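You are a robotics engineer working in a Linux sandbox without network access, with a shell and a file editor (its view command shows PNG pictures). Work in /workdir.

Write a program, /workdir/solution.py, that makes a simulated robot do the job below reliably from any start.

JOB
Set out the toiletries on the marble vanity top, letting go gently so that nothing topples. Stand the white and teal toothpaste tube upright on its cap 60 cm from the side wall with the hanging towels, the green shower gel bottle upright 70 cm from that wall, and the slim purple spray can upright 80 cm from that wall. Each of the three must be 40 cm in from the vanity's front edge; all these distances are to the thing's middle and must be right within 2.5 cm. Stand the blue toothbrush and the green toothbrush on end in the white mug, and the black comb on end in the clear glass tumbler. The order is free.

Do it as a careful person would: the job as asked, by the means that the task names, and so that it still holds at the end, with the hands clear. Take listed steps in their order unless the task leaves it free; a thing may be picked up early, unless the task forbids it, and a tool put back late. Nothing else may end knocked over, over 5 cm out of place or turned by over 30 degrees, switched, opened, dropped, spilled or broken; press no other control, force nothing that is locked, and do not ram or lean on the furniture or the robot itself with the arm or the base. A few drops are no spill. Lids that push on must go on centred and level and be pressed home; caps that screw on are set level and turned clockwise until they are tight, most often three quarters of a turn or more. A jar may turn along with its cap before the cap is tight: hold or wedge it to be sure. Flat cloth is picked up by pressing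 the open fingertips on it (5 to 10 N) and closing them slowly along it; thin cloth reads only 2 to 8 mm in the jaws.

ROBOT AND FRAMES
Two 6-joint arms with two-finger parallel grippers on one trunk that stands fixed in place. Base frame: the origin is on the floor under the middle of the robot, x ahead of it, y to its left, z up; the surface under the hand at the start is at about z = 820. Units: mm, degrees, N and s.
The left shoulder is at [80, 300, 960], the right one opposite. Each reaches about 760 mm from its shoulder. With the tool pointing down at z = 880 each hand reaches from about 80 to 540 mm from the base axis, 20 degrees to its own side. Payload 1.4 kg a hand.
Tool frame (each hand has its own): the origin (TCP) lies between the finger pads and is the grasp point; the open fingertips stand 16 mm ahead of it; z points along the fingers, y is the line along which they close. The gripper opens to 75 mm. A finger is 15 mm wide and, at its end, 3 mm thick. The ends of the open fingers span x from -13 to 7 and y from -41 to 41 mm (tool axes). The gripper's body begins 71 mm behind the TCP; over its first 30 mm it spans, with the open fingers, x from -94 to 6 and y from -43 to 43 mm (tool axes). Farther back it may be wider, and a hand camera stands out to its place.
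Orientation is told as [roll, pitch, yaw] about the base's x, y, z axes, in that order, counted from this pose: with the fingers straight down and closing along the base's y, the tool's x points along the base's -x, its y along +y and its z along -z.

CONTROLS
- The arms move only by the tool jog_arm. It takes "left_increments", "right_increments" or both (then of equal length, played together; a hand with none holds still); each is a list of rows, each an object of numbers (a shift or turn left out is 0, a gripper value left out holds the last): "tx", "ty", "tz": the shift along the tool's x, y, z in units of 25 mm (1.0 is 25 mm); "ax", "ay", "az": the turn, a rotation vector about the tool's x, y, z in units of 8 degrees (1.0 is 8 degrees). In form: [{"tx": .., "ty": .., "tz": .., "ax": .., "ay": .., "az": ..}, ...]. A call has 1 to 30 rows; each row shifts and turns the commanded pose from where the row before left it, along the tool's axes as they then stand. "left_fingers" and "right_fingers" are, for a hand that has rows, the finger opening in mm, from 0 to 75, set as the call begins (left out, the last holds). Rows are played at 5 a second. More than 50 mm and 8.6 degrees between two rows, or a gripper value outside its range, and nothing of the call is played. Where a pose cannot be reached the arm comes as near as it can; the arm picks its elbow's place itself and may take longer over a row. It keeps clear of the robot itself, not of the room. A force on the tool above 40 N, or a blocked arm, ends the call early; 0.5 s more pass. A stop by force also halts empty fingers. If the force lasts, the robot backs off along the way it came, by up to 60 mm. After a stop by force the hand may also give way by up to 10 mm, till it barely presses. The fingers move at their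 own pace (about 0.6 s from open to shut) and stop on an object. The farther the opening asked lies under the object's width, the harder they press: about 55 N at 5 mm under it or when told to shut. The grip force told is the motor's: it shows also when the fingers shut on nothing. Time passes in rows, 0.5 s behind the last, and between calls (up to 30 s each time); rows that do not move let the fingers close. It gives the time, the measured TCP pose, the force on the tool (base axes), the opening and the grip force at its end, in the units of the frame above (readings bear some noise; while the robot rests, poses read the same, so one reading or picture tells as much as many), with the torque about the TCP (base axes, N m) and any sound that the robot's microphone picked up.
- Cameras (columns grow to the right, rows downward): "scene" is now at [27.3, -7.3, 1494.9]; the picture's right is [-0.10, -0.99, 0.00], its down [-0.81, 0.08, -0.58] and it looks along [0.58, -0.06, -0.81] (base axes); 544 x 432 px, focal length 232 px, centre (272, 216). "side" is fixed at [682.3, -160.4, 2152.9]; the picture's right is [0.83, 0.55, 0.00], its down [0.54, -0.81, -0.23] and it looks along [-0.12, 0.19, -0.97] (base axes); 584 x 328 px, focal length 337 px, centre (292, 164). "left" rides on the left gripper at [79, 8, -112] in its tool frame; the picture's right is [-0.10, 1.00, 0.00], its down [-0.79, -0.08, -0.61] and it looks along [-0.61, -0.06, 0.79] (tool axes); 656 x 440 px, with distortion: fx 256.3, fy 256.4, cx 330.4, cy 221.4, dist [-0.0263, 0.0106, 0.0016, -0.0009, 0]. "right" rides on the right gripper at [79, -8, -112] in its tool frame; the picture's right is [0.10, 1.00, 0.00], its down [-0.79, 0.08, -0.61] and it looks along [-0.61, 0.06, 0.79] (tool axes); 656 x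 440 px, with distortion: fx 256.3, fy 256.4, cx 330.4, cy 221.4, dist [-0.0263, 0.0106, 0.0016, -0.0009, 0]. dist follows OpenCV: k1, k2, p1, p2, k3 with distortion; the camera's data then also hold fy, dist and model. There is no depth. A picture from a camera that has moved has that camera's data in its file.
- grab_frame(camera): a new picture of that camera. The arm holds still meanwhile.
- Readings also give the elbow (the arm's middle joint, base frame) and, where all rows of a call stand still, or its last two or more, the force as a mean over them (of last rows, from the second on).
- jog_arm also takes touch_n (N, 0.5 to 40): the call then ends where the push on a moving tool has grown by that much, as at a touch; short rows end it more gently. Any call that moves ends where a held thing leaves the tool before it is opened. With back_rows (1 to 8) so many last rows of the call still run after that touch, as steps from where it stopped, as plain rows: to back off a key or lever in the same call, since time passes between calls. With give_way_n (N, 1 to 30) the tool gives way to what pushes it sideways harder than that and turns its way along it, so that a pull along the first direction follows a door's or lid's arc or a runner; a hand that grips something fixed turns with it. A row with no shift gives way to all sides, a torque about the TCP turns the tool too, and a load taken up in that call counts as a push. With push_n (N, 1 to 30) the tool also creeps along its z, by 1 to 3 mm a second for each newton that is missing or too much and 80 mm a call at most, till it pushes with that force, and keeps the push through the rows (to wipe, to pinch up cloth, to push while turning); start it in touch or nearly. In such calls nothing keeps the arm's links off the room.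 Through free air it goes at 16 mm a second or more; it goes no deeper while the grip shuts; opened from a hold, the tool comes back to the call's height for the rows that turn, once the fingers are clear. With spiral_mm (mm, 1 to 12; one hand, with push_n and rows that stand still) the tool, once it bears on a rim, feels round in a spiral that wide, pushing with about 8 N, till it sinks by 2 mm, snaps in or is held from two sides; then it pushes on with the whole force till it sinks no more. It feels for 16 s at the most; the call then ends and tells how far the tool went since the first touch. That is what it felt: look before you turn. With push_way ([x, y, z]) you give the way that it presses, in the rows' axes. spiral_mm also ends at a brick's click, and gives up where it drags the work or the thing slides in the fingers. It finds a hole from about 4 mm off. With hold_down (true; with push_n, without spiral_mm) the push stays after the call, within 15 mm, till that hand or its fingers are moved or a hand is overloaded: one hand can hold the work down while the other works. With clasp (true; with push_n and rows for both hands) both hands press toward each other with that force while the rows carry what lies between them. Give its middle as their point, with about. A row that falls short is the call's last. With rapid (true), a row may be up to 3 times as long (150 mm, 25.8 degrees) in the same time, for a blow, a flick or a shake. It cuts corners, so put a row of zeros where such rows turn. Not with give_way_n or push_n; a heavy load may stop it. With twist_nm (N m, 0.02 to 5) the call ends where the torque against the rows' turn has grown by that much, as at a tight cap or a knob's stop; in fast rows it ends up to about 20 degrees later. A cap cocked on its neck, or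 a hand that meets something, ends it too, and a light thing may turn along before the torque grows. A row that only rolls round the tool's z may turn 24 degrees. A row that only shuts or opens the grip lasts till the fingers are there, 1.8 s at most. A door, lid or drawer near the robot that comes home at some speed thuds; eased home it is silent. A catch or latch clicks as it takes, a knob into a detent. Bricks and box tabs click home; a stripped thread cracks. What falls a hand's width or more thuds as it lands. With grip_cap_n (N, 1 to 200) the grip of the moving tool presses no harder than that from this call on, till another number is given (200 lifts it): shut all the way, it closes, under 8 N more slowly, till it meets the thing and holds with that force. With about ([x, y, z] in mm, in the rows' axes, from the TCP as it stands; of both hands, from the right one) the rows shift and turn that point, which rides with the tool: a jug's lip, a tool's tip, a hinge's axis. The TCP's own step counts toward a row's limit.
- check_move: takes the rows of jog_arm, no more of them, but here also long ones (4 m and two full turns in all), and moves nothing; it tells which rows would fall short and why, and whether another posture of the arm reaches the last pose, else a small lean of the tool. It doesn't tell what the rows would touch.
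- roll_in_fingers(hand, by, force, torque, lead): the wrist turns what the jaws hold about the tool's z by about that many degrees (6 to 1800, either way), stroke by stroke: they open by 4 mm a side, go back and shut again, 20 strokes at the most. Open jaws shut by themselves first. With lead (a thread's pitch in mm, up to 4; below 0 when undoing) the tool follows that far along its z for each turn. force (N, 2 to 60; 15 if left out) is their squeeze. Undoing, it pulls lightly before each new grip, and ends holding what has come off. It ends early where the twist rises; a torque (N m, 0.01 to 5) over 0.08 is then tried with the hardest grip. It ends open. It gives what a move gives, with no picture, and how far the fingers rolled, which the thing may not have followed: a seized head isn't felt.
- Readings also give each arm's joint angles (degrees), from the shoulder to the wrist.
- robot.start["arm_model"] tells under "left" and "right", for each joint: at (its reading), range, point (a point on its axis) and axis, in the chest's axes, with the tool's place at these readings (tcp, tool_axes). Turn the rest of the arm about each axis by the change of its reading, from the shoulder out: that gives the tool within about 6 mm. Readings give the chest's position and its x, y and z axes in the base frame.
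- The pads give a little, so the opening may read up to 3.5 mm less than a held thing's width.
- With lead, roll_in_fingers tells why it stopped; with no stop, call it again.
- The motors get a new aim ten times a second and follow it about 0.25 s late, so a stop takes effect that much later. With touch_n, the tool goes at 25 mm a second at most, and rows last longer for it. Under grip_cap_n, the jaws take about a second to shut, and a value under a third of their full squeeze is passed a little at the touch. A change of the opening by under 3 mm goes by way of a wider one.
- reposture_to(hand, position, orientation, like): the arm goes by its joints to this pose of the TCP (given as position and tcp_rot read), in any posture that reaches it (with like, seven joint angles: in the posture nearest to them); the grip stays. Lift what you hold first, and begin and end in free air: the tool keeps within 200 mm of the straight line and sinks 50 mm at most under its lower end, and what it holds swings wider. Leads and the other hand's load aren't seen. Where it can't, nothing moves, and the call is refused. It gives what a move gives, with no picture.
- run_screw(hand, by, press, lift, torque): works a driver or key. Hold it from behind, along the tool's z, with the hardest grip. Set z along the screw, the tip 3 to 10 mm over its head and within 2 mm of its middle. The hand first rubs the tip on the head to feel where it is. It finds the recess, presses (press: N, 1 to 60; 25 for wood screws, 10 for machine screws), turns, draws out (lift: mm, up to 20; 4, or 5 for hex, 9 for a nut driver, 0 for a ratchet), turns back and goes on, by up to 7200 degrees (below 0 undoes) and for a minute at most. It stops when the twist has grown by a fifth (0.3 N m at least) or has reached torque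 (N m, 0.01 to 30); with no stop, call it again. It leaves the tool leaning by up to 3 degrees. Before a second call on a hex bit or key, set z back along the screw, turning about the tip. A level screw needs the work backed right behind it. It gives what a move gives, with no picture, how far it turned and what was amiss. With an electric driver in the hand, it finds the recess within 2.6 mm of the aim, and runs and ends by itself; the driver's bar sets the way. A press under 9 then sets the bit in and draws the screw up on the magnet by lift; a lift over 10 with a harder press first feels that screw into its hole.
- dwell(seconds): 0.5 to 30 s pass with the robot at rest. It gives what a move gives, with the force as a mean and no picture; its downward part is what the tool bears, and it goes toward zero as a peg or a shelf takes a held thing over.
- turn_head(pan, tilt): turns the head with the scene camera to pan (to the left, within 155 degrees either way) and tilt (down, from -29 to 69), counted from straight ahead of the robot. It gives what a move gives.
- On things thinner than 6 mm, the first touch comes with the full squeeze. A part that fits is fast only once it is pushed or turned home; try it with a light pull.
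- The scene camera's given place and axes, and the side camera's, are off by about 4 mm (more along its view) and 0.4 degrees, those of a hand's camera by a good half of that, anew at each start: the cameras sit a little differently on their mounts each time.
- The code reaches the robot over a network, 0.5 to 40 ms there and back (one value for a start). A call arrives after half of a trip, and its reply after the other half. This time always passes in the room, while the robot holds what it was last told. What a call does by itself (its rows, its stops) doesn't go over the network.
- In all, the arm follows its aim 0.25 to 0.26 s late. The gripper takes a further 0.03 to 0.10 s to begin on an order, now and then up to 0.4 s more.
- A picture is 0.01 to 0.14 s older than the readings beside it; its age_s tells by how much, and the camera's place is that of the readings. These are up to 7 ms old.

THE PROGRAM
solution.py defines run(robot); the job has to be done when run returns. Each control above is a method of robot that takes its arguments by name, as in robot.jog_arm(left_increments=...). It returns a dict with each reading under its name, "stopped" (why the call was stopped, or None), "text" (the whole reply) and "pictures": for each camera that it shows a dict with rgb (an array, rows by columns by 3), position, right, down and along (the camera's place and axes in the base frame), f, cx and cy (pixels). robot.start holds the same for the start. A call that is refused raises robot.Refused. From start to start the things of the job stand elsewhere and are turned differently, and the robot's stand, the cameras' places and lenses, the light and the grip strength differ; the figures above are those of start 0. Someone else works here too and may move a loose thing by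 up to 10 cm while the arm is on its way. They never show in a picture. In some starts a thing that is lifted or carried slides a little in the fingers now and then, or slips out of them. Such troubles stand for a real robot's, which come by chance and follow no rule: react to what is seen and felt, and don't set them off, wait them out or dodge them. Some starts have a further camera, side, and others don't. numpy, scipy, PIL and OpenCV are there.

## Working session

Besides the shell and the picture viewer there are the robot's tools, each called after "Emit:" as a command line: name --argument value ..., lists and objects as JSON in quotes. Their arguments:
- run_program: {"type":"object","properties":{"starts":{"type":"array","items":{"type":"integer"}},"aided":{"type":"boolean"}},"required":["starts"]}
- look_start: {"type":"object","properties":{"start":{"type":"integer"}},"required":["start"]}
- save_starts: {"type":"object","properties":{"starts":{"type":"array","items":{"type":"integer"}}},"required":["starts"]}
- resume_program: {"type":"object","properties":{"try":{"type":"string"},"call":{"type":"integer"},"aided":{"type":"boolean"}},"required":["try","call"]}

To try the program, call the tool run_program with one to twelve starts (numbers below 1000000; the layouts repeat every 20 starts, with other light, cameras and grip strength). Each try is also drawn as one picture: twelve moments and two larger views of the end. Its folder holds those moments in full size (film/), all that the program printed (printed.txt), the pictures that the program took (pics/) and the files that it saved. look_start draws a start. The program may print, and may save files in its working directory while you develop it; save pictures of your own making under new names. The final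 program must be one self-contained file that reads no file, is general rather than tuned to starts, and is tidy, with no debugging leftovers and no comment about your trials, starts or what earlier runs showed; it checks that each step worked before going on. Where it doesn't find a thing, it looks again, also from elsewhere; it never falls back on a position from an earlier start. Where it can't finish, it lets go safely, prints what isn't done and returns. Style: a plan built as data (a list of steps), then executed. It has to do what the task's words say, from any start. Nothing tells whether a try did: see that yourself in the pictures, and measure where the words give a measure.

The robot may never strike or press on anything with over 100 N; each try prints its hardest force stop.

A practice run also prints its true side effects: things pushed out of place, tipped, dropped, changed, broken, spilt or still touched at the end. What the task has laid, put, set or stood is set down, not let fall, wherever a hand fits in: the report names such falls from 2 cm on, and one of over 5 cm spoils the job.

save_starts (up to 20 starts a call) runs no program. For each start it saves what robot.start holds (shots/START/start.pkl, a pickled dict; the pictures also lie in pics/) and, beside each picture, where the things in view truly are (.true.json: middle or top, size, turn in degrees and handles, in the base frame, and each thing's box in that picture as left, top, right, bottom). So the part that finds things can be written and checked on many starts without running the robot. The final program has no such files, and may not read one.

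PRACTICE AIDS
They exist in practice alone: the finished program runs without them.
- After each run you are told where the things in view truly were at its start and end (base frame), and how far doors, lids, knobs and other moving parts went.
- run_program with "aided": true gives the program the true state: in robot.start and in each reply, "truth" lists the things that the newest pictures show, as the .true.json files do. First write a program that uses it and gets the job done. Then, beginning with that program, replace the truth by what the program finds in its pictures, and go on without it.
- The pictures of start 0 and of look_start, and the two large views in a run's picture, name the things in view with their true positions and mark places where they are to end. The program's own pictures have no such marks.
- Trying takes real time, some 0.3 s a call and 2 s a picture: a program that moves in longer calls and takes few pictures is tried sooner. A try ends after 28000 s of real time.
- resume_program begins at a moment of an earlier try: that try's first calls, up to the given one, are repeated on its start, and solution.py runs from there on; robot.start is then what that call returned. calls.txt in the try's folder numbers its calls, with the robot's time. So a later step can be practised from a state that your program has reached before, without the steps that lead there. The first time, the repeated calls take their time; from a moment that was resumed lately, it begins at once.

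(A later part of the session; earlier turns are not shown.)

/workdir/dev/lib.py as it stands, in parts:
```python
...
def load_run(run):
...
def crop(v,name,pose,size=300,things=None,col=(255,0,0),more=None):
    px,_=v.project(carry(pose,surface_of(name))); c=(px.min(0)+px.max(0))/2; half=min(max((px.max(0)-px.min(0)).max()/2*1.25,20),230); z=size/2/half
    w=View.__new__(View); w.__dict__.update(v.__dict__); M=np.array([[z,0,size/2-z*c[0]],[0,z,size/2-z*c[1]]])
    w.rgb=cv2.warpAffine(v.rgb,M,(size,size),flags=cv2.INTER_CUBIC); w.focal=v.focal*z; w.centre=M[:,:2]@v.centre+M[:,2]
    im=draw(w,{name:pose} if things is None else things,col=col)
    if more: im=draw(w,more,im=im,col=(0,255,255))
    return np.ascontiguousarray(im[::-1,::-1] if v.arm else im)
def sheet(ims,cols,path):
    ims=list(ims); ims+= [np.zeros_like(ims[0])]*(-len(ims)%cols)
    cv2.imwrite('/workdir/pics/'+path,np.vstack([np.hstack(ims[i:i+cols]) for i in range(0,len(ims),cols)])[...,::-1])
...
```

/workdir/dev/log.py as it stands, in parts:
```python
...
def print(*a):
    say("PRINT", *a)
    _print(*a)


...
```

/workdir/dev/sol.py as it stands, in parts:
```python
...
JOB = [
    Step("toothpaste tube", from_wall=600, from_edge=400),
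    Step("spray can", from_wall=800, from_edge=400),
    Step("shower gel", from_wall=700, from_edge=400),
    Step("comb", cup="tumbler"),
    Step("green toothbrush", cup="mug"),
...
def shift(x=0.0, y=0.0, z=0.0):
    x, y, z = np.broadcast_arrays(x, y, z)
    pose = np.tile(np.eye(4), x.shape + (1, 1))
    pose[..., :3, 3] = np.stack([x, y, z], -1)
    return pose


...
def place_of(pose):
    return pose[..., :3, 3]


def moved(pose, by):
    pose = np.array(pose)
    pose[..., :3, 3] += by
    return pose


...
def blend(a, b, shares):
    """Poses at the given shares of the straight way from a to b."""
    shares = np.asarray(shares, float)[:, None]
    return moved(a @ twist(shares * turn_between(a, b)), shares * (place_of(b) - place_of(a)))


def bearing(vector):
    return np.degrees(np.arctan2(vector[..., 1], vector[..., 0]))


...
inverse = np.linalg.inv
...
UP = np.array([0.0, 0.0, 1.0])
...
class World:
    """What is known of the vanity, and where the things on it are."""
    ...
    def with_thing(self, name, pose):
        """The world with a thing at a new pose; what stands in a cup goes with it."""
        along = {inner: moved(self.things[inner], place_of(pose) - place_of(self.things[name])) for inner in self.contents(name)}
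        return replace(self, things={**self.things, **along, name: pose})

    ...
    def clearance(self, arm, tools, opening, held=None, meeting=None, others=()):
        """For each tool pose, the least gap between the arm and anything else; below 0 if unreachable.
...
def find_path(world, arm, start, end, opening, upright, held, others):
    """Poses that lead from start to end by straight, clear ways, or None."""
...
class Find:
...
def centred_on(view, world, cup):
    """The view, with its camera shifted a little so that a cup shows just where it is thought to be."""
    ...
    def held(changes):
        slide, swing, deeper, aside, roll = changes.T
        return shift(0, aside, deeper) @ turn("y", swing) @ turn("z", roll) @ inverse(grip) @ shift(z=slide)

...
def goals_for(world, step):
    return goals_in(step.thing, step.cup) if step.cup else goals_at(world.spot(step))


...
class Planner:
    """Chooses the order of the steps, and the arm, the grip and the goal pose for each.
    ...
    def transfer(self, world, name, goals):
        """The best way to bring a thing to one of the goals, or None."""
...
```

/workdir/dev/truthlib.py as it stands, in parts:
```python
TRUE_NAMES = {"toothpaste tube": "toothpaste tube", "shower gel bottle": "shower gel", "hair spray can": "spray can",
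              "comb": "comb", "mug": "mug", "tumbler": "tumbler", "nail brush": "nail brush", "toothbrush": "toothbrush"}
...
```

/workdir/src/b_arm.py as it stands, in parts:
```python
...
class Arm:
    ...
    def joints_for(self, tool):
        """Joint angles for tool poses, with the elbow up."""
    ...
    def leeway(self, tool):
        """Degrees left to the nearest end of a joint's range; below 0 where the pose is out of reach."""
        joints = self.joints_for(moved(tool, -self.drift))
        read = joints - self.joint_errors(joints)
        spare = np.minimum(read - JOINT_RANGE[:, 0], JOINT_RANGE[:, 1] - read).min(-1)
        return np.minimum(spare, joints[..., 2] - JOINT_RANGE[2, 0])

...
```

```bash
cd /workdir; head -50 runs/010_start42/log.txt | cut -c1-220; echo; cut -c1-220 runs/010_start56/log.txt
```

```text
  60 #47 room -2,1,2
  60 #47    all[0] sho 1,0,0 y1 | spr 0,1,0 | too 3,2,0 y-1 | mug -1,2,0 y-4 | tum 0,5,0 | nai 5,5,0 y3 | com -2,0,0 a1 | gre -1,0,-3 h-1,0,1 | blu 1,1,-3 h1,1,1
  60 #47    handle[1] mug v15 err -1,2,0 y146 
  60 #47 MOVE shower gel left 18/30 667,374,932 15/8 -> 600,402,932 50/8 None
  98 #54    near[2] showe v2 err -3,-1,0 y0 q78 s1.3 d3
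 106 #61    near[3] showe v2 err -6,-2,0 y-1 q65 s0.9 d3
 114 #65    grasp 43.9 z932
 135 #88    lower True miss 1,2,0 -1,-1,-1 lag -1,3,7 F -2,-1,2
 148 #98    near[4] showe v2 err -1,-1,0 y-1 q87 s1.3 d5
 148 #98 MOVE toothpaste tube left 16/17 488,434,920 19/8 -> 801,352,920 11/8 None
 158 #105    near[5] tooth v2 err 5,4,0 y-1 q79 s1.2 d2
 165 #111    near[6] tooth v2 err 33,7,0 y-21 q60 s1.3 d28
 165 #111 MOVE toothpaste tube left 12/16 518,438,920 7/8 -> 801,352,920 11/8 None
 174 #118    near[7] tooth v2 err 4,2,0 y0 q64 s1.5 d29
 174 #118 MOVE toothpaste tube left 15/17 488,435,920 20/8 -> 801,352,920 11/8 None
 183 #125    near[8] tooth v2 err 5,3,0 y1 q75 s1.2 d1
 190 #131    near[9] tooth v2 err 31,7,0 y-27 q59 s1.3 d25
 190 #131 MOVE toothpaste tube left 12/16 516,438,920 0/8 -> 801,352,920 11/8 None
 200 #138    near[10] tooth v2 err 3,3,0 y-29 q46 s1.7 d27
 200 #138 MOVE toothpaste tube left 23/20 488,434,920 -1/8 -> 801,352,920 11/8 None
 208 #145    near[11] tooth v2 err 3,3,0 y-1 q56 s2.0 d0
 208 #145 MOVE toothpaste tube left 15/17 488,435,920 19/8 -> 801,352,920 11/8 None
 217 #152    near[12] tooth v2 err 5,3,0 y-1 q75 s1.2 d2
 224 #158    near[13] tooth v2 err 35,8,0 y-86 q57 s1.3 d30
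 224 #158 MOVE comb right 15/27 447,-52,836 74/82 -> 592,-221,945 8/6 tumbler
 259 #166    near[14] comb v2 err -6,-3,0 a2 q64 s1.3 d3
 268 #175    lower True miss 0,1,-5 0,0,0 lag 4,0,18 F 8,4,8
 272 #176    grasp 39.0 z831
 283 #184    grip[15] comb v2 err 1,1,-4 a2 was -7,-3,-1 a0
 283 #184    near[16] tumbl v2 err -8,1,0 q44 s1.9 d8
 294 #192    grip[17] comb v2 err 0,4,0 a3 was 0,4,-2 a2
 294 #192    near[18] tumbl v2 err 0,3,0 q23 s0.8 d7
 314 #217    lower True miss 2,1,1 0,-2,0 lag 5,2,24 F -1,0,4
 326 #227    cup[19] comb v2 err -7,0,1 a3 q59 s1.4
 326 #227 MOVE green toothbrush left 20/16 449,142,836 52/90 -> 607,2,938 -28/13 mug
 367 #235    near[20] green v2 err -3,-1,-3 h-3,-1,1 q77 s1.1 d1
 379 #248    lower True miss 0,0,-5 0,0,0 lag 3,0,18 F 2,-1,8
 382 #249    grasp 9.8 z831
 394 #257    grip[21] green v2 err -2,-3,1 h-5,-2,5 was -4,-3,0 h-7,-2,2
 394 #257    near[22] mug v2 err -4,-4,0 y146 q78 s1.0 d6
 404 #267    grip[23] green v3 err -1,-1,-3 h-5,1,-2 was -2,0,1 h-7,2,2
 404 #267    near[24] mug v3 err -3,2,0 y146 q44 s1.7 d5
 428 #296    lower True miss 2,-1,-1 0,-2,0 lag 6,-1,24 F 0,0,4
 441 #308    cup[25] green v3 err -2,-6,-1 h-4,-6,0 q62 s1.3
 441 #308 MOVE blue toothbrush left 17/7 541,151,836 -58/74 -> 606,-8,933 30/2 mug
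 478 #315    near[26] blue  v2 err -1,0,-3 h-1,1,1 q84 s1.2 d1
 484 #320    settle miss -3,1,-5 1,1,0
 490 #328    lower True miss 2,1,-3 0,-1,0 lag 4,3,14 F 11,-2,6
 493 #329    grasp 9.5 z832
 504 #337    grip[27] blue  v2 err -2,-2,-1 h-4,-2,3 was -4,-3,0 h-5,-4,3

  60 #47 room 1,7,-8
  60 #47    all[0] sho 6,2,0 y-8 | spr 4,1,0 | too 7,3,0 y-4 | mug 2,0,0 y-34 | tum 8,1,0 | nai 8,9,0 y9 | com 0,-1,0 a0 | gre 1,2,-3 h2,2,1 | blu 4,2,-3 h3,2,1
  60 #47    handle[1] mug v15 err 2,0,0 y1 
  60 #47 MOVE spray can left 13/16 631,247,922 0/8 -> 804,156,922 -10/8 None
  97 #54    near[2] spray v2 err -2,-4,0 q61 s1.4 d8
 104 #60    near[3] spray v2 err 0,-3,0 q69 s1.0 d2
 112 #63    grasp 46.1 z922
 132 #81    lower True miss 1,1,-1 0,-1,0 lag 0,2,-11 F -2,0,-1
 146 #93    near[4] spray v3 err -1,-6,0 q70 s2.1 d2
 146 #93 MOVE toothpaste tube left 19/26 611,349,932 24/8 -> 804,358,932 20/8 None
 156 #100    near[5] tooth v2 err 3,1,0 y-5 q71 s1.0 d4
 163 #106    near[6] tooth v2 err 45,64,-69 t97/0 q125 s0.4 d138
 163 #106 MOVE shower gel left 22/36 681,425,932 -8/8 -> 804,257,932 -3/8 None
 172 #113    near[7] showe v2 err -1,2,0 y-9 q73 s1.8 d6
 180 #120    near[8] showe v2 err 4,0,0 y-16 q74 s1.4 d5
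 190 #126    grasp 41.5 z929
 209 #142    lower True miss 1,0,0 0,-1,0 lag -4,1,-19 F 2,0,0
 221 #152    near[9] showe v2 err 0,-4,0 y-12 q79 s1.2 d4
 221 #152 MOVE comb left 18/23 418,30,836 -91/82 -> 604,-150,945 -10/6 tumbler
 232 #159    near[10] comb v2 err -4,2,0 a0 q60 s1.1 d5
 232 #159 MOVE comb left 18/23 414,33,836 -92/82 -> 604,-150,945 -10/6 tumbler
 241 #166    near[11] comb v2 err -5,3,0 a0 q61 s1.1 d1
 241 #166 MOVE comb left 18/23 413,34,836 -92/82 -> 604,-150,945 -10/6 tumbler
 249 #173    near[12] comb v2 err -5,3,0 a1 q60 s1.0 d0
 249 #173 MOVE comb left 18/23 413,34,836 -92/82 -> 604,-150,945 -10/6 tumbler
 257 #180    near[13] comb v2 err -5,3,0 a0 q60 s1.0 d1
 257 #180 MOVE comb left 18/23 413,34,836 -91/82 -> 604,-150,945 -10/6 tumbler
 265 #187    near[14] comb v2 err -4,4,0 a0 q59 s1.0 d0
 265 #187 MOVE comb left 18/23 413,34,836 -92/82 -> 604,-150,945 -10/6 tumbler
 273 #194    near[15] comb v2 err -4,4,0 a0 q59 s1.0 d0
 273 #194 MOVE comb left 18/23 414,34,836 -92/82 -> 604,-150,945 -10/6 tumbler
 281 #201    near[16] comb v2 err -4,4,0 a0 q59 s1.0 d0
 281 #201 MOVE comb left 18/23 414,35,836 -91/82 -> 604,-150,945 -10/6 tumbler
 289 #208    near[17] comb v2 err -3,5,0 a0 q60 s1.0 d0
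 289 #208 MOVE comb left 18/23 415,35,836 -91/82 -> 604,-150,945 -10/6 tumbler
 297 #215    near[18] comb v2 err -4,5,0 a0 q61 s1.0 d0
 297 #215 MOVE comb left 18/23 414,35,836 -91/82 -> 604,-150,945 -10/6 tumbler
 305 #222    near[19] comb v2 err -4,5,0 a0 q61 s1.0 d0
 305 #222 MOVE comb left 18/23 414,35,836 -92/82 -> 604,-150,945 -10/6 tumbler
 314 #229    near[20] comb v2 err -4,4,0 a0 q61 s1.0 d0
 314 #229 MOVE comb left 18/23 414,35,836 -91/82 -> 604,-150,945 -10/6 tumbler
 323 #236    near[21] comb v2 err -4,4,0 a0 q61 s1.0 d0
 323 #236 MOVE comb left 18/23 414,35,836 -91/82 -> 604,-150,945 -10/6 tumbler
 330 #243    near[22] comb v2 err -4,4,0 a0 q61 s1.0 d0
 330 #243 MOVE comb left 18/23 414,35,836 -91/82 -> 604,-150,945 -10/6 tumbler
 338 #250    near[23] comb v2 err -4,4,0 a0 q61 s1.0 d0
 338 #250 MOVE comb left 18/23 414,35,836 -91/82 -> 604,-150,945 -10/6 tumbler
 346 #257    near[24] comb v2 err -4,4,0 a0 q61 s1.0 d0
 346 #257 MOVE comb left 18/23 414,35,836 -91/82 -> 604,-150,945 -10/6 tumbler
 354 #264    near[25] comb v2 err -4,5,0 a0 q60 s1.0 d0
 354 #264 MOVE comb left 18/23 414,35,836 -92/82 -> 604,-150,945 -10/6 tumbler
 363 #271    near[26] comb v2 err -3,2,0 a1 q58 s1.1 d2
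 363 #271 MOVE comb left 18/23 414,32,836 -93/82 -> 604,-150,945 -10/6 tumbler
 370 #278    near[27] comb v2 err -4,1,0 a0 q60 s1.1 d1
 370 #278 MOVE comb left 18/23 414,32,836 -91/82 -> 604,-150,945 -10/6 tumbler
 378 #285    near[28] comb v2 err -5,3,0 a0 q63 s1.0 d1
 378 #285 MOVE comb left 18/23 413,34,836 -92/82 -> 604,-150,945 -10/6 tumbler
 386 #292    near[29] comb v2 err -4,3,0 a0 q63 s1.0 d0
 386 #292 MOVE comb left 18/23 414,34,836 -91/82 -> 604,-150,945 -10/6 tumbler
 394 #299    near[30] comb v2 err -4,3,0 a0 q60 s1.1 d0
 394 #299 MOVE comb left 18/23 414,34,836 -92/82 -> 604,-150,945 -10/6 tumbler
 402 #306    near[31] comb v2 err -4,3,0 a0 q61 s1.1 d0
 402 #306 MOVE comb left 18/23 414,34,836 -92/82 -> 604,-150,945 -10/6 tumbler
 410 #313    near[32] comb v2 err -4,4,0 a1 q60 s1.1 d0
 410 #313 MOVE comb left 18/23 414,34,836 -92/82 -> 604,-150,945 -10/6 tumbler
 417 #320    near[33] comb v2 err -4,4,0 a0 q61 s1.0 d0
 417 #320 MOVE comb left 18/23 414,34,836 -92/82 -> 604,-150,945 -10/6 tumbler
 425 #327    near[34] comb v2 err -4,4,0 a0 q61 s1.0 d0
 425 #327 MOVE comb left 18/23 414,35,836 -92/82 -> 604,-150,945 -10/6 tumbler
 433 #334    near[35] comb v2 err -4,5,0 a0 q62 s1.0 d0
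 433 #334 MOVE comb left 18/23 414,35,836 -92/82 -> 604,-150,945 -10/6 tumbler
 441 #341    near[36] comb v2 err -4,5,0 a0 q62 s1.1 d0
 441 #341 MOVE comb left 18/23 414,35,836 -92/82 -> 604,-150,945 -10/6 tumbler
 449 #348    near[37] comb v2 err -4,4,0 a0 q62 s1.1 d0
 449 #348 MOVE comb left 18/23 414,35,836 -92/82 -> 604,-150,945 -10/6 tumbler
 457 #355    near[38] comb v2 err -4,5,0 a0 q60 s1.1 d0
 457 #355 MOVE comb left 18/23 414,35,836 -92/82 -> 604,-150,945 -10/6 tumbler
 465 #362    near[39] comb v2 err -4,5,0 a0 q61 s1.1 d0
 465 #362 MOVE comb left 18/23 414,35,836 -92/82 -> 604,-150,945 -10/6 tumbler
 473 #369    near[40] comb v2 err -4,5,0 a0 q61 s1.1 d0
 473 #369 MOVE comb left 18/23 415,35,836 -91/82 -> 604,-150,945 -10/6 tumbler
 481 #376    near[41] comb v2 err -4,5,0 a0 q60 s1.1 d0
 481 #376 MOVE comb left 18/23 414,35,836 -92/82 -> 604,-150,945 -10/6 tumbler
 488 #383    near[42] comb v2 err -4,5,0 a0 q59 s1.1 d0
 488 #383 MOVE comb left 18/23 415,35,836 -92/82 -> 604,-150,945 -10/6 tumbler
 496 #390    near[43] comb v2 err -4,5,0 a0 q59 s1.1 d0
 496 #390 MOVE comb left 18/23 414,35,836 -92/82 -> 604,-150,945 -10/6 tumbler
 504 #397    near[44] comb v2 err -4,4,0 a0 q59 s1.1 d1
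 504 #397 MOVE comb left 18/23 414,34,836 -92/82 -> 604,-150,945 -10/6 tumbler
 512 #404    near[45] comb v2 err -4,4,0 a0 q60 s1.1 d0
 512 #404 MOVE comb left 18/23 414,34,836 -92/82 -> 604,-150,945 -10/6 tumbler
 521 #411    near[46] comb v2 err -4,5,0 a0 q59 s1.1 d0
 526 #412 PRINT Not done: toothpaste tube, comb, green toothbrush, blue toothbrush.
 526 #412 END real 940 s {'turn_head': '50,53,0,0', 'dwell': '106,133,0,0', 'grab_frame': '106,156,0,106', 'jog_arm': '150,339,513,0'}
```

View /workdir/runs/010_start56/film.png

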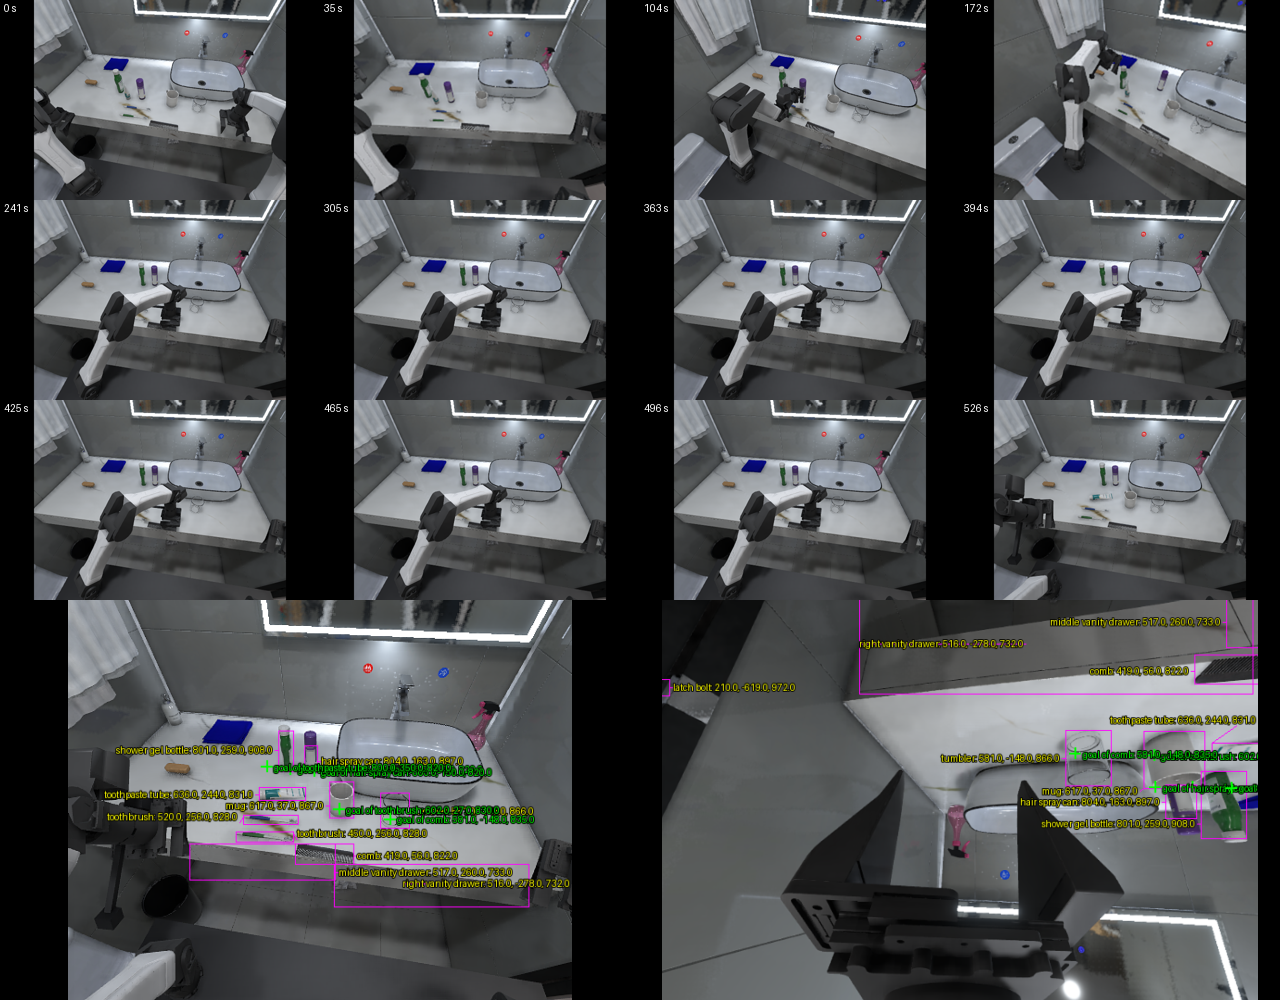

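```bash
cd /workdir; tail -n +51 runs/010_start42/log.txt | cut -c1-200 | grep -v "cup\[\|grip\[" | head -60; echo; grep -v "cup\[" runs/010_start57/log.txt | cut -c1-200
```

```text
 504 #337    near[28] mug v2 err 1,-4,0 y146 q64 s1.5 d5
 516 #346    near[31] mug v3 err -7,-1,0 y146 q43 s0.7 d8
 535 #368    lower True miss 2,-1,27 0,-2,-2 lag 6,-1,47 F -5,4,7
 546 #376    near[33] mug v2 err 2,-2,0 y146 q64 s1.2 d2
 559 #385    near[36] mug v3 err -6,-1,0 y146 q36 s0.8 d8
 583 #414    lower True miss 0,0,-4 0,0,-1 lag 1,-1,23 F -5,2,4
 600 #427 MOVE toothpaste tube left 14/26 519,441,904 32/22 -> 531,98,904 -39/22 None
 638 #434    near[39] tooth v2 err 4,4,0 y5 q81 s1.0 d31
 638 #434 MOVE toothpaste tube left 13/17 488,436,920 17/8 -> 801,352,920 11/8 None
 648 #441    near[40] tooth v2 err 5,4,0 y0 q85 s1.2 d0
 655 #447    near[41] tooth v2 err -1,1,0 y-1 q46 s1.0 d6
 666 #452    grasp 20.5 z918
 680 #459    settle miss -2,-3,-11 0,1,0
 685 #465    lower True miss 3,0,25 0,-3,-1 lag 11,11,55 F -10,0,4
 701 #476    near[42] tooth v2 err 1,1,0 y-2 q69 s1.6 d46
 701 #476 MOVE toothpaste tube left 4/13 771,362,931 19/14 -> 531,325,931 3/14 None
 710 #483    near[43] tooth v2 err 1,-2,0 y2 q81 s1.0 d3
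 718 #490    near[44] tooth v2 err 7,4,0 y2 q77 s0.8 d8
 728 #494    grasp 16.0 z933
 748 #512    lower True miss 3,1,4 0,-2,0 lag 5,1,12 F -3,-2,4
 761 #522    near[45] tooth v2 err 4,0,0 y3 q72 s1.5 d8
 761 #522 MOVE toothpaste tube left 13/16 531,325,920 -2/8 -> 801,352,920 11/8 None
 769 #529    near[46] tooth v2 err 4,2,0 y6 q78 s1.4 d2
 776 #535    near[47] tooth v2 err 1,1,0 y5 q42 s1.4 d3
 786 #540    grasp 20.4 z919
 800 #548    settle miss 0,0,-5 0,0,0
 809 #561    lower True miss 2,0,-4 0,-1,0 lag 1,2,0 F -9,0,0
 826 #571    near[48] tooth v2 err 2,2,0 y2 q71 s1.1 d3
 826 #571 MOVE spray can left 24/38 645,202,932 -7/8 -> 601,174,932 -13/8 None
 836 #578    near[49] spray v2 err -2,-3,0 q73 s1.5 d4
 844 #585    near[50] spray v2 err -3,-2,0 q78 s1.1 d1
 852 #588    grasp 46.6 z931
 866 #601    lower True miss 3,0,28 0,-3,0 lag 6,2,26 F -4,1,6
 878 #611    near[51] spray v2 err -1,0,0 q72 s1.6 d28
 878 #611 MOVE shower gel left 12/17 607,410,920 37/8 -> 801,251,920 -11/8 None
 887 #618    near[52] showe v2 err -11,22,-1 t90/89 q32 s1.8 d350
 930 #632 PRINT Not done: spray can, shower gel.
 930 #632 END real 1763 s {'turn_head': '48,61,0,0', 'dwell': '105,144,0,0', 'grab_frame': '105,170,0,105', 'jog_arm': '374,872,1287,0'}

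  59 #47 room 1,1,-10
  59 #47    all[0] sho 3,-3,0 y-6 | spr 3,-3,0 | too 3,-2,0 y4 | mug 2,-3,-1 y-66 | tum 1,-1,0 | nai 7,2,0 y16 | com 1,-3,0 a0 | gre -1,-3,-3 h1,-3,1 | blu 0,-2,-3 h0,-2,1
  59 #47    handle[1] mug v15 err 2,-3,-1 y-6 
  59 #47 MOVE spray can left 24/38 514,183,921 -14/14 -> 703,150,921 -13/14 None
  96 #54    near[2] spray v2 err 2,-7,0 q67 s1.6 d3
 104 #60    near[3] spray v2 err 2,-6,0 q81 s1.3 d0
 113 #65    grasp 46.1 z922
 130 #81    lower True miss 2,0,-2 0,-1,0 lag -1,0,3 F 3,-1,2
 143 #93    near[4] spray v3 err 2,-5,0 q77 s2.5 d2
 143 #93 MOVE shower gel left 17/29 647,389,919 -20/14 -> 702,248,919 -52/14 None
 154 #100    near[5] showe v2 err 0,-2,0 y-6 q70 s1.8 d3
 162 #107    near[6] showe v2 err 3,-4,0 y6 q86 s1.4 d3
 172 #112    grasp 43.6 z919
 188 #121 PRINT Trouble with the shower gel: the left hand stays 45 mm short of its aim.
 205 #140    lower True miss 2,0,0 0,-1,1 lag -1,1,5 F -5,-2,0
 217 #150    near[7] showe v2 err 0,-3,0 y8 q63 s1.8 d6
 232 #164 MOVE shower gel left 22/36 646,395,931 -21/22 -> 703,249,931 -36/22 None
 246 #171    near[8] showe v2 err -1,-1,0 y0 q70 s1.8 d1
 254 #177    near[9] showe v2 err 5,-6,0 y3 q75 s1.5 d8
 263 #182    grasp 39.5 z934
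 282 #201    lower True miss 2,0,0 0,-1,1 lag -1,2,3 F 3,0,1
 296 #211    near[10] showe v2 err -8,-2,0 y4 q67 s1.7 d12
 296 #211 MOVE toothpaste tube left 21/35 493,319,931 -42/14 -> 703,351,931 -3/14 None
 306 #218    near[11] tooth v2 err -4,2,0 y5 q41 s2.0 d7
 314 #224    near[12] tooth v2 err 2,-5,0 y1 q36 s1.8 d8
 324 #228    grasp 16.5 z933
 342 #246    lower True miss 2,0,-1 0,-1,0 lag 1,3,10 F 0,0,3
 354 #256    near[13] tooth v2 err -2,-4,0 y-3 q59 s1.7 d8
 354 #256 MOVE comb right 14/20 370,-158,835 -109/74 -> 482,-356,944 25/1 tumbler
 368 #264    near[14] comb v2 err -3,-2,0 a0 q78 s1.1 d4
 379 #276    lower True miss 1,0,-2 0,0,0 lag 3,2,16 F 1,1,6
 383 #277    grasp 39.6 z833
 393 #285    grip[15] comb v2 err -1,-4,-3 a61 was -4,-5,2 a65
 393 #285    near[16] tumbl v2 err 2,-3,0 q57 s1.4 d2
 402 #292    grip[17] comb v2 err 2,-3,-5 a2 was -1,-3,-5 a1
 402 #292    near[18] tumbl v2 err -3,1,0 q43 s1.0 d6
 420 #315    lower True miss 1,0,-5 0,-1,0 lag 4,-1,12 F -3,0,5
 434 #325 MOVE green toothbrush left 21/15 350,39,836 74/90 -> 510,-143,937 -42/8 mug
 447 #333    near[20] green v2 err -6,-1,-3 h-5,-1,1 q73 s1.1 d5
 456 #342    lower True miss 0,0,-4 0,0,0 lag 1,3,17 F -1,3,8
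 459 #343    grasp 9.6 z832
 472 #353    grip[21] green v3 err -6,-3,-5 h-8,-3,-2 was -4,-3,-1 h-7,-2,2
 472 #353    near[22] mug v3 err -6,-8,-1 y-6 q46 s2.0 d9
 483 #362    grip[23] green v3 err 0,-3,-5 h-3,-3,-4 was 0,-1,-6 h-4,-1,-6
 483 #362    near[24] mug v3 err -55,-168,-1 y-66 q25 s2.2 d166
 493 #370    grip[25] green v3 err -4,-6,-4 h-6,-6,0 was -5,-5,-6 h-8,-5,-3
 493 #370    near[26] mug v3 err -6,-9,-1 y-6 q42 s2.0 d0
 507 #383    grip[27] green v3 err 1,-4,0 h-2,-4,-1 was 1,-2,-1 h-4,-2,-1
 507 #383    near[28] mug v3 err -1,-6,-1 y-6 q22 s1.4 d5
 532 #412    lower True miss 1,-1,-2 0,-1,0 lag 2,0,18 F -2,3,3
 545 #424 MOVE blue toothbrush right 11/13 418,100,836 50/75 -> 489,-116,936 36/0 mug
 563 #434    near[30] blue  v3 err -3,4,-3 h-3,5,1 q79 s1.3 d6
 573 #443    lower True miss 0,0,-1 0,0,0 lag 1,0,22 F 6,5,7
 575 #444    grasp 9.2 z832
 580 #446    !! jog_arm {'stopped': 'stopped in row 5 (right hand): the held thing left the tool; the commanded pose is now the measured one'}
 580 #446 PRINT Trouble with the blue toothbrush: the right arm halted: stopped in row 5 (right hand): the held thing left the tool; the commanded pose is now the measured one.
 598 #462    doubtful {'blue toothbrush': -0.19}
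 644 #492    doubtful {'blue toothbrush': -0.2}
 644 #492 room 1,1,-10
 644 #492    all[35] blu 0,-2,-3 h0,-2,1
 644 #492 MOVE blue toothbrush left 21/33 466,104,836 10/85 -> 505,108,836 -34/85 None
 682 #499    near[36] blue  v2 err -6,5,-3 h-7,4,1 q89 s1.2 d10
 691 #508    lower True miss -1,1,-4 0,0,0 lag -3,1,15 F 3,-2,9
 694 #509    grasp 10.0 z831
 705 #518    grip[37] blue  v2 err 4,8,-4 h2,9,-1 was 2,5,-3 h0,6,1
 718 #533    lower True miss 0,-1,-2 0,0,0 lag 0,0,23 F 1,-2,10
 729 #543    near[38] blue  v2 err 1,6,-3 h1,6,1 q90 s1.1 d3
 729 #543 MOVE blue toothbrush left 19/20 507,114,836 -32/85 -> 496,-135,937 -42/8 mug
 743 #550    near[39] blue  v2 err 0,-5,-3 h0,-5,1 q103 s1.3 d11
 753 #560    lower True miss 1,-1,-4 1,0,0 lag 2,0,17 F 7,-1,9
 756 #561    grasp 9.7 z831
 770 #571    grip[40] blue  v3 err -2,-6,-2 h-5,-5,2 was -4,-3,0 h-6,-2,4
 770 #571    near[41] mug v3 err -8,-8,0 y-5 q44 s2.0 d11
 785 #583    grip[43] blue  v3 err 3,-6,0 h-1,-6,0 was 1,-3,1 h-5,-1,1
 785 #583    near[44] mug v3 err 0,-10,0 y-5 q28 s1.3 d8
 810 #613    lower True miss 1,-2,-2 0,-2,0 lag 0,-3,22 F -1,1,4
 842 #639 PRINT All six things are in their places.
 842 #639 END real 1516 s {'turn_head': '44,62,0,0', 'dwell': '110,167,0,0', 'grab_frame': '110,177,0,110', 'jog_arm': '375,823,1354,0'}
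```

```bash
cd /workdir; cut -c1-200 runs/010_start50/log.txt
```

```text
  60 #47 room 1,6,-8
  60 #47    all[0] sho 3,1,0 y-3 | spr 4,0,0 | too 10,2,0 y0 | mug 2,1,0 y11 | tum -1,0,0 | nai 15,13,0 y0 | com 2,0,0 a0 | gre 1,1,-3 h0,1,1 | blu 2,1,-3 h2,1,1
  60 #47    handle[1] mug v15 err 2,1,0 y1 
  60 #47 MOVE toothpaste tube left 15/27 514,339,932 -10/8 -> 704,356,932 5/8 None
  97 #54    near[2] tooth v2 err 7,1,0 y0 q75 s1.8 d3
 104 #60    near[3] tooth v2 err 12,2,0 y-1 q60 s1.6 d4
 114 #65    grasp 51.4 z932
 132 #82    lower True miss 2,0,-3 0,-2,0 lag 0,0,6 F -3,0,2
 145 #92    near[4] tooth v2 err 10,2,0 y-3 q71 s1.5 d5
 145 #92 MOVE spray can left 24/38 487,228,931 -7/14 -> 704,156,931 -12/14 None
 155 #99    near[5] spray v2 err 1,-2,0 q71 s1.3 d3
 162 #105    near[6] spray v2 err 1,-1,0 q77 s1.1 d0
 172 #111    grasp 46.2 z931
 189 #128    lower True miss 0,-1,-4 0,-1,0 lag -3,0,3 F 0,0,2
 203 #140    near[7] spray v3 err -3,-1,0 q72 s2.3 d4
 203 #140 MOVE shower gel left 23/36 561,466,932 -2/8 -> 704,256,932 4/8 None
 213 #147    near[8] showe v2 err 4,5,0 y-4 q69 s1.8 d4
 221 #153    near[9] showe v2 err 5,3,0 y-9 q61 s1.5 d1
 231 #159    grasp 39.9 z931
 252 #178    lower True miss 1,-2,-2 0,-1,0 lag -3,-1,-2 F 0,0,2
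 265 #188    near[10] showe v2 err -5,1,0 y-10 q81 s1.1 d11
 265 #188 MOVE comb right 17/28 331,-90,836 80/82 -> 481,-114,945 9/6 tumbler
 279 #196    near[11] comb v2 err -4,-1,0 a2 q79 s1.1 d3
 288 #205    lower True miss 1,1,-5 1,0,0 lag 3,0,16 F 2,2,12
 292 #206    grasp 38.9 z832
 303 #214    grip[12] comb v2 err 1,0,4 a3 was -2,0,4 a1
 303 #214    near[13] tumbl v2 err -5,0,0 q53 s1.9 d3
 313 #221    grip[14] comb v2 err -5,2,-1 a2 was -7,0,1 a3
 313 #221    near[15] tumbl v2 err -3,-1,0 q32 s0.9 d1
 337 #250    lower True miss 2,2,-2 0,-1,-1 lag 4,3,22 F -2,0,1
 350 #260    cup[16] comb v2 err -4,0,1 a2 q70 s1.7
 350 #260 MOVE green toothbrush left 17/15 351,131,836 91/74 -> 440,20,936 -36/2 mug
 366 #268    near[17] green v2 err -2,0,-3 h-2,0,1 q89 s0.9 d1
 375 #277    lower True miss 2,-1,-2 0,0,0 lag 3,-5,19 F 2,-5,10
 378 #278    grasp 9.7 z833
 389 #286    grip[18] green v2 err -3,-3,1 h-5,-1,3 was -4,-3,1 h-8,-2,3
 389 #286    near[19] mug v2 err -2,-7,0 y1 q81 s1.0 d9
 400 #296    grip[20] green v2 err 0,-1,-1 h-3,1,-1 was -1,-1,0 h-4,1,0
 400 #296    near[21] mug v2 err 0,3,0 y1 q24 s0.4 d10
 422 #323    lower True miss 1,-1,-3 0,-2,0 lag 2,-4,18 F -3,2,4
 436 #335    cup[22] green v3 err 39,-39,2 h6,-8,-1 q25 s1.4
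 436 #335 MOVE blue toothbrush left 16/17 422,136,836 -116/81 -> 453,-21,937 -67/0 mug
 446 #342    near[23] blue  v2 err 1,-1,-3 h1,-1,1 q88 s1.1 d2
 456 #351    lower True miss 0,0,-3 0,0,0 lag 3,-1,18 F 3,-2,7
 459 #352    grasp 9.4 z832
 470 #360    grip[24] blue  v2 err -2,2,1 h-3,3,4 was -2,-1,2 h-2,0,5
 470 #360    near[25] mug v2 err 0,-8,0 y0 q72 s1.0 d2
 470 #360    cup[26] green v2 err 40,-40,4 h5,-12,0 q31 s0.8
 484 #373    grip[27] blue  v3 err -1,-1,3 h-2,1,3 was -3,1,-3 h-6,4,-2
 484 #373    near[28] mug v3 err 1,1,0 y0 q29 s1.7 d9
 504 #397    lower True miss 4,-3,28 0,-3,1 lag 12,-7,57 F -3,2,9
 513 #402    ** moved mug [485.0, -6.0, 867.0] [477.0, -13.0, 867.0]
 516 #405    grip[29] blue  v2 err -2,-2,1 h-4,0,4 was 0,-5,2 h-2,-3,5
 516 #405    near[30] mug v2 err 0,-8,0 y12 q67 s1.0 d7
 516 #405    cup[31] green v2 err 33,-49,2 h-1,-16,-1 q20 s0.5
 526 #412    grip[32] blue  v2 err 0,2,-4 h-4,2,-4 was 0,2,-1 h-4,3,-1
 526 #412    near[33] mug v2 err 5,-3,0 y12 q34 s0.8 d7
 546 #436    lower True miss 3,-2,46 0,-3,0 lag 7,-6,49 F -5,3,8
 557 #444    grip[34] blue  v2 err -1,-2,0 h-4,0,4 was -4,0,-2 h-7,3,3
 557 #444    near[35] mug v2 err -1,-7,0 y12 q75 s1.0 d0
 557 #444    cup[36] green v2 err 40,-37,1 h4,-7,-2 q25 s0.5
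 569 #453    grip[37] blue  v3 err 1,-1,2 h-1,1,2 was 1,0,0 h-2,5,1
 569 #453    near[38] mug v3 err 1,2,0 y12 q25 s1.6 d8
 599 #489    lower True miss 2,-1,16 0,-2,0 lag 15,-13,69 F -4,2,11
 609 #496    ** moved mug [478.0, -15.0, 867.0] [475.0, -17.0, 867.0]
 613 #501    cup[39] green v3 err -36,-25,-5 h-15,4,-2 q31 s1.1
 613 #501    cup[40] blue  v3 err 4,-7,-3 h2,-9,-1 q77 s1.2
 630 #515    cup[41] comb v5 err 1,0,0 a1 q86 s3.6
 630 #515    cup[42] green v5 err 1,0,-2 h5,2,-2 q33 s2.2
 630 #515    cup[43] blue  v5 err 6,1,-2 h4,1,0 q58 s2.4
 630 #515 PRINT All six things are in their places.
 630 #515 END real 1154 s {'turn_head': '33,46,0,0', 'dwell': '75,113,0,0', 'grab_frame': '75,120,0,75', 'jog_arm': '332,655,1013,0'}
```

```bash
cd /workdir/dev; cat > t_line.py <<'E'
from lib import *
S,arms,d=load_run(sys.argv[1]); last={}
for k,s in enumerate(S):
    out=[]
    for t in s['truth']:
        n=t['name']
        if n in TRUE_NAMES and (len(sys.argv)<3 or any(a in n for a in sys.argv[2:])) and n!='toothbrush':
            c=np.array(t['centre']); 
            if n not in last or np.linalg.norm(c-last[n])>4: out.append('%s %s y%d t%d'%(n[:7],c.astype(int),t['yaw'],t.get('tilt',0))); last[n]=c
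    if out and k>14: print(k,'%.0fs #%d'%(s['t'],s['n']),s['arm'],' | '.join(out))
E
python t_line.py 010_start42 gel paste can; sed -n '440,470p' ../runs/010_start42/calls.txt | cut -c1-250; python t_line.py 010_start57 gel can;  sed -n '110,124p' ../runs/010_start57/calls.txt | cut -c1-250
```

```text
19 145s #95 left shower  [606 409 908] y39 t0
78 698s #473 left shower  [822 223 842] y22 t89 | toothpa [767 360 902] y14 t0
84 758s #519 left toothpa [524 325 902] y-6 t0
90 823s #568 left toothpa [801 351 902] y9 t0
96 875s #608 left hair sp [611 177 897] y-155 t0
440 648.0 s dwell
441 648.0 s grab_frame
442 651.6 s jog_arm
443 653.0 s dwell
444 653.0 s grab_frame
445 654.1 s turn_head
446 655.4 s dwell
447 655.4 s grab_frame
448 658.6 s jog_arm
449 659.3 s jog_arm
450 661.5 s jog_arm
451 662.3 s jog_arm
452 666.0 s jog_arm
453 668.7 s jog_arm
454 672.7 s jog_arm
455 674.6 s jog_arm
456 676.2 s jog_arm
457 677.5 s jog_arm
458 678.8 s jog_arm
459 680.2 s jog_arm
460 680.9 s jog_arm
461 681.6 s jog_arm
462 682.4 s jog_arm
463 683.1 s jog_arm
464 683.8 s jog_arm
465 684.6 s jog_arm
466 685.6 s jog_arm
467 688.0 s jog_arm
468 689.9 s jog_arm
469 692.7 s jog_arm
470 694.0 s jog_arm
19 140s #88 left hair sp [702 154 897] y-101 t0
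26 214s #147 left shower  [643 397 908] y-24 t0
37 294s #208 left shower  [701 256 908] y-40 t0
110 167.8 s jog_arm
111 168.6 s jog_arm
112 171.5 s jog_arm
113 173.7 s jog_arm
114 175.6 s jog_arm
115 176.3 s jog_arm
116 179.1 s jog_arm
117 181.0 s jog_arm
118 182.7 s jog_arm
119 184.5 s jog_arm
120 186.0 s jog_arm
121 187.5 s jog_arm
122 190.5 s jog_arm
123 192.1 s jog_arm
124 192.8 s jog_arm
```

View /workdir/runs/010_start42/film.png

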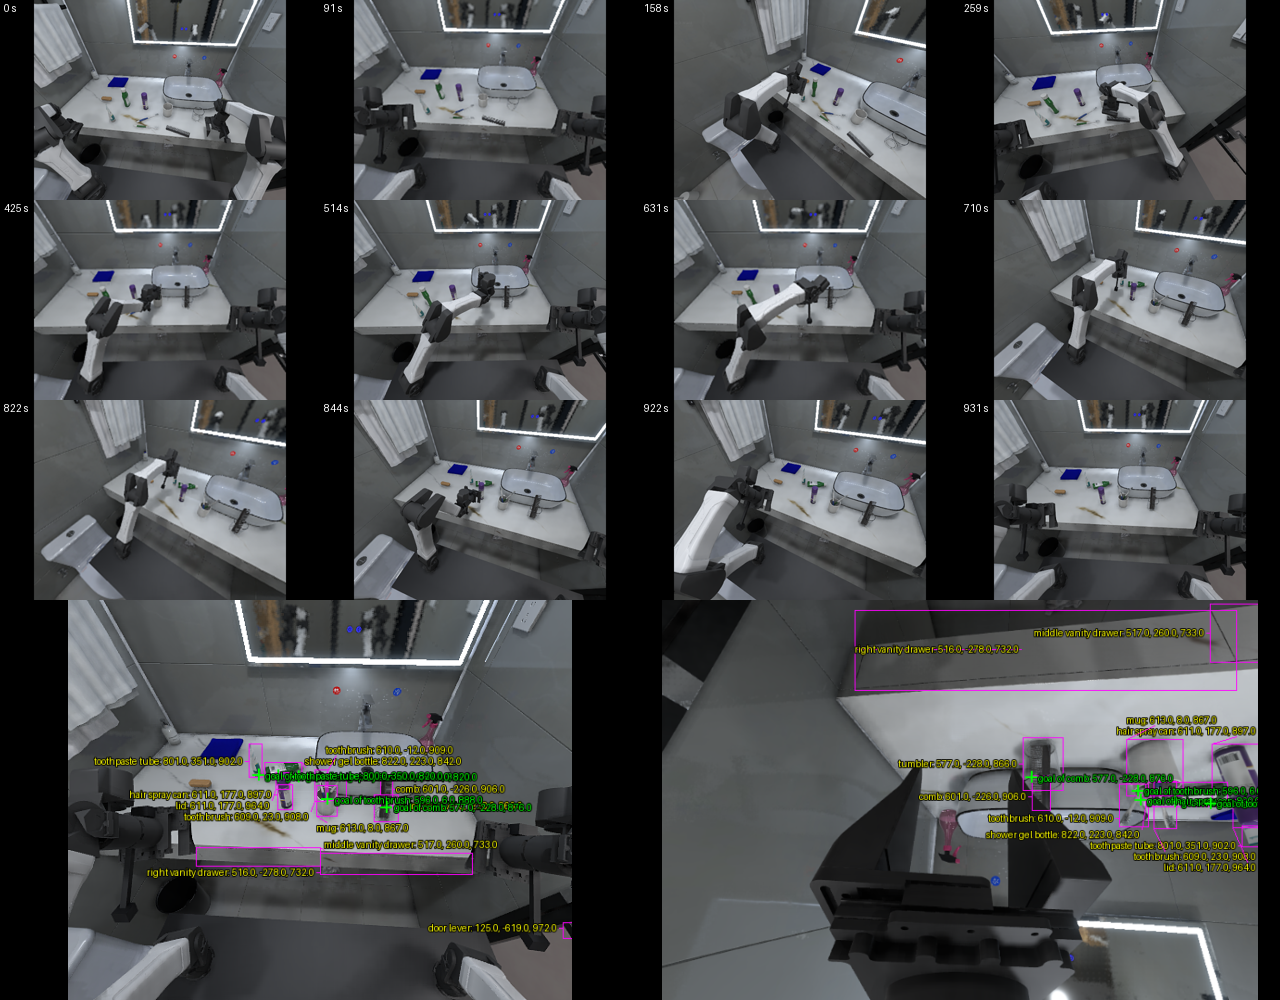

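```bash
cd /workdir/dev; cat > t_tmp.py <<'E'
from lib import *
S,arms,d=load_run('010_start42'); arm=arms['left']; f=d['fits'][41]; w=World(**f['world']).with_thing('toothpaste tube',f['pose'])
print({n:place_of(p).round() for n,p in w.things.items()})
P=Planner(list(arms.values())); n='toothpaste tube'; t=P.transfer(w,n,goals_for(w,JOB[0]))
a=moved(t.start@t.grip,40*UP); b=moved(t.goal@t.grip,40*UP); held=(n,inverse(t.grip))
path=find_path(w,arm,a,b,20,True,held,[])
for p,q in zip([a]+path,path):
    T=blend(p,q,np.linspace(0,1,12)); print(place_of(q).round(),round(bearing(q[:3,2])),w.clearance(arm,T,20,held).round(), w.clearance(arm,T,20,(n,held[1]@shift(z=-28))).round())
S,arms,d=load_run('010_start57'); arm=arms['left']; f=d['fits'][5]; w=World(**f['world']); n='shower gel'
P=Planner(list(arms.values())); t=P.transfer(w,n,goals_for(w,JOB[2])); print(t.ease,t.merit,place_of(t.goal@t.grip))
a=moved(t.start@t.grip,40*UP); b=moved(t.goal@t.grip,40*UP); held=(n,inverse(t.grip))
for T in (a,b): print(arm.joints_for(T).round(),arm.leeway(T))
path=find_path(w,arm,a,b,43,True,held,[])
for p,q in zip([a]+path,path):
    T=blend(p,q,np.linspace(0,1,12)); print(place_of(q).round(),round(bearing(q[:3,2])),w.clearance(arm,T,20,held).round())
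E
python t_tmp.py; ls ../runs/010_start57/film
```

```text
{'basin': array([ 817., -179.,  820.]), 'shower gel': array([605., 408., 820.]), 'spray can': array([642., 202., 820.]), 'toothpaste tube': array([481., 432., 820.]), 'mug': array([597.,   4., 820.]), 'tumbler': array([ 569., -227.,  820.]), 'nail brush': array([705., 594., 820.]), 'comb': array([ 550., -230.,  832.]), 'green toothbrush': array([599.,  34., 826.]), 'blue toothbrush': array([573.,  -9., 826.])}
[ 562.  335. 1090.] 12 [30. 30. 30. 30. 30. 30. 30. 30. 30. 30. 30. 30.] [12. 24. 30. 30. 30. 30. 30. 30. 30. 30. 30. 30.]
[ 731.  347. 1010.] 12 [30. 30. 30. 30. 30. 30. 30. 30. 30. 29. 26. 23.] [30. 30. 30. 27. 29. 30. 30. 30. 30. 29. 26. 23.]
[801. 352. 960.] 12 [23. 23. 25. 29. 30. 30. 30. 30. 30. 30. 30. 30.] [23. 23. 25. 29. 30. 30. 30. 30. 26. 21. 17. 12.]
17.305008366117686 28.986192096125535 [702.3 248.4 919.3]
[ 18.  35.  95. -22. -37.  11.] 46.8679136964933
[  7.  56.  56.   5. -57.  22.] 27.472775724327988
[702. 248. 959.] -52 [30. 30. 30. 30. 30. 30. 30. 30. 30. 30. 30. 30.]
00_0s.png
01_34s.png
02_130s.png
03_192s.png
04_297s.png
05_393s.png
06_481s.png
07_544s.png
08_674s.png
09_743s.png
10_836s.png
11_841s.png
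```

```bash
cd /workdir/dev; cat > t_tmp.py <<'E'
from lib import *
ims=[]
S,arms,d=load_run('010_start50')
for i in (22,26,31,36,39):
    f=d['fits'][i]; n=f['name']; w=World(**f['world']); V=[S[k]['view'] for k in f['views']]
    C=[centred_on(v,w,f['cup']) for v in V]; up=w.things['mug']@shift(z=10)
    for v in (C+C)[:3]:
        im=crop(v,n,up,320,things={n:f['pose']},more={'mug':w.things['mug']}); cv2.putText(im,'%d %s'%(i,v.arm and v.arm.side),(3,14),0,.5,(255,255,0),1); ims.append(im)
    print(i,place_of(f['guess'])-place_of(w.things['mug']),f['guess'][:3,2]*100,[(t['centre'],t['handles']) for t in S[f['views'][0]]['truth'] if t['name']=='toothbrush'],place_of(w.things['mug']))
sheet([ims[3*(i%5)+i//5] for i in range(15)],5,'a.png')
E
python t_tmp.py
```

```text
22 [ 3.7 -3.3  4.3] [-20.4  15.6  96.6] [([420.0, 150.0, 828.0], [[420.0, 188.0, 824.0]]), ([443.0, 10.0, 903.0], [[464.0, -4.0, 874.0]])] [465.1  -9.9 820. ]
26 [-14.2  24.3   6. ] [ 33.2 -45.4  82.7] [([288.0, 51.0, 1027.0], [[274.0, 78.0, 1003.0]]), ([442.0, 8.0, 903.0], [[464.0, -5.0, 874.0]])] [466.8 -11.2 820. ]
31 [-16.9  17.9   6. ] [ 33.7 -40.7  84.9] [([283.0, 11.0, 1025.0], [[266.0, 34.0, 1000.0]]), ([441.0, 13.0, 902.0], [[459.0, -5.0, 874.0]])] [460.  -14.2 820. ]
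36 [-25.6  14.3   6. ] [ 41.8 -37.7  82.6] [([288.0, 0.0, 1033.0], [[266.0, 17.0, 1006.0]]), ([435.0, 3.0, 903.0], [[456.0, -12.0, 875.0]])] [459.5 -14.7 820. ]
39 [-23.1  18.4   6. ] [ 40.9 -40.3  81.9] [([481.0, -10.0, 909.0], [[465.0, -18.0, 875.0]]), ([465.0, 18.0, 908.0], [[469.0, -3.0, 876.0]])] [459.5 -14.7 820. ]
```

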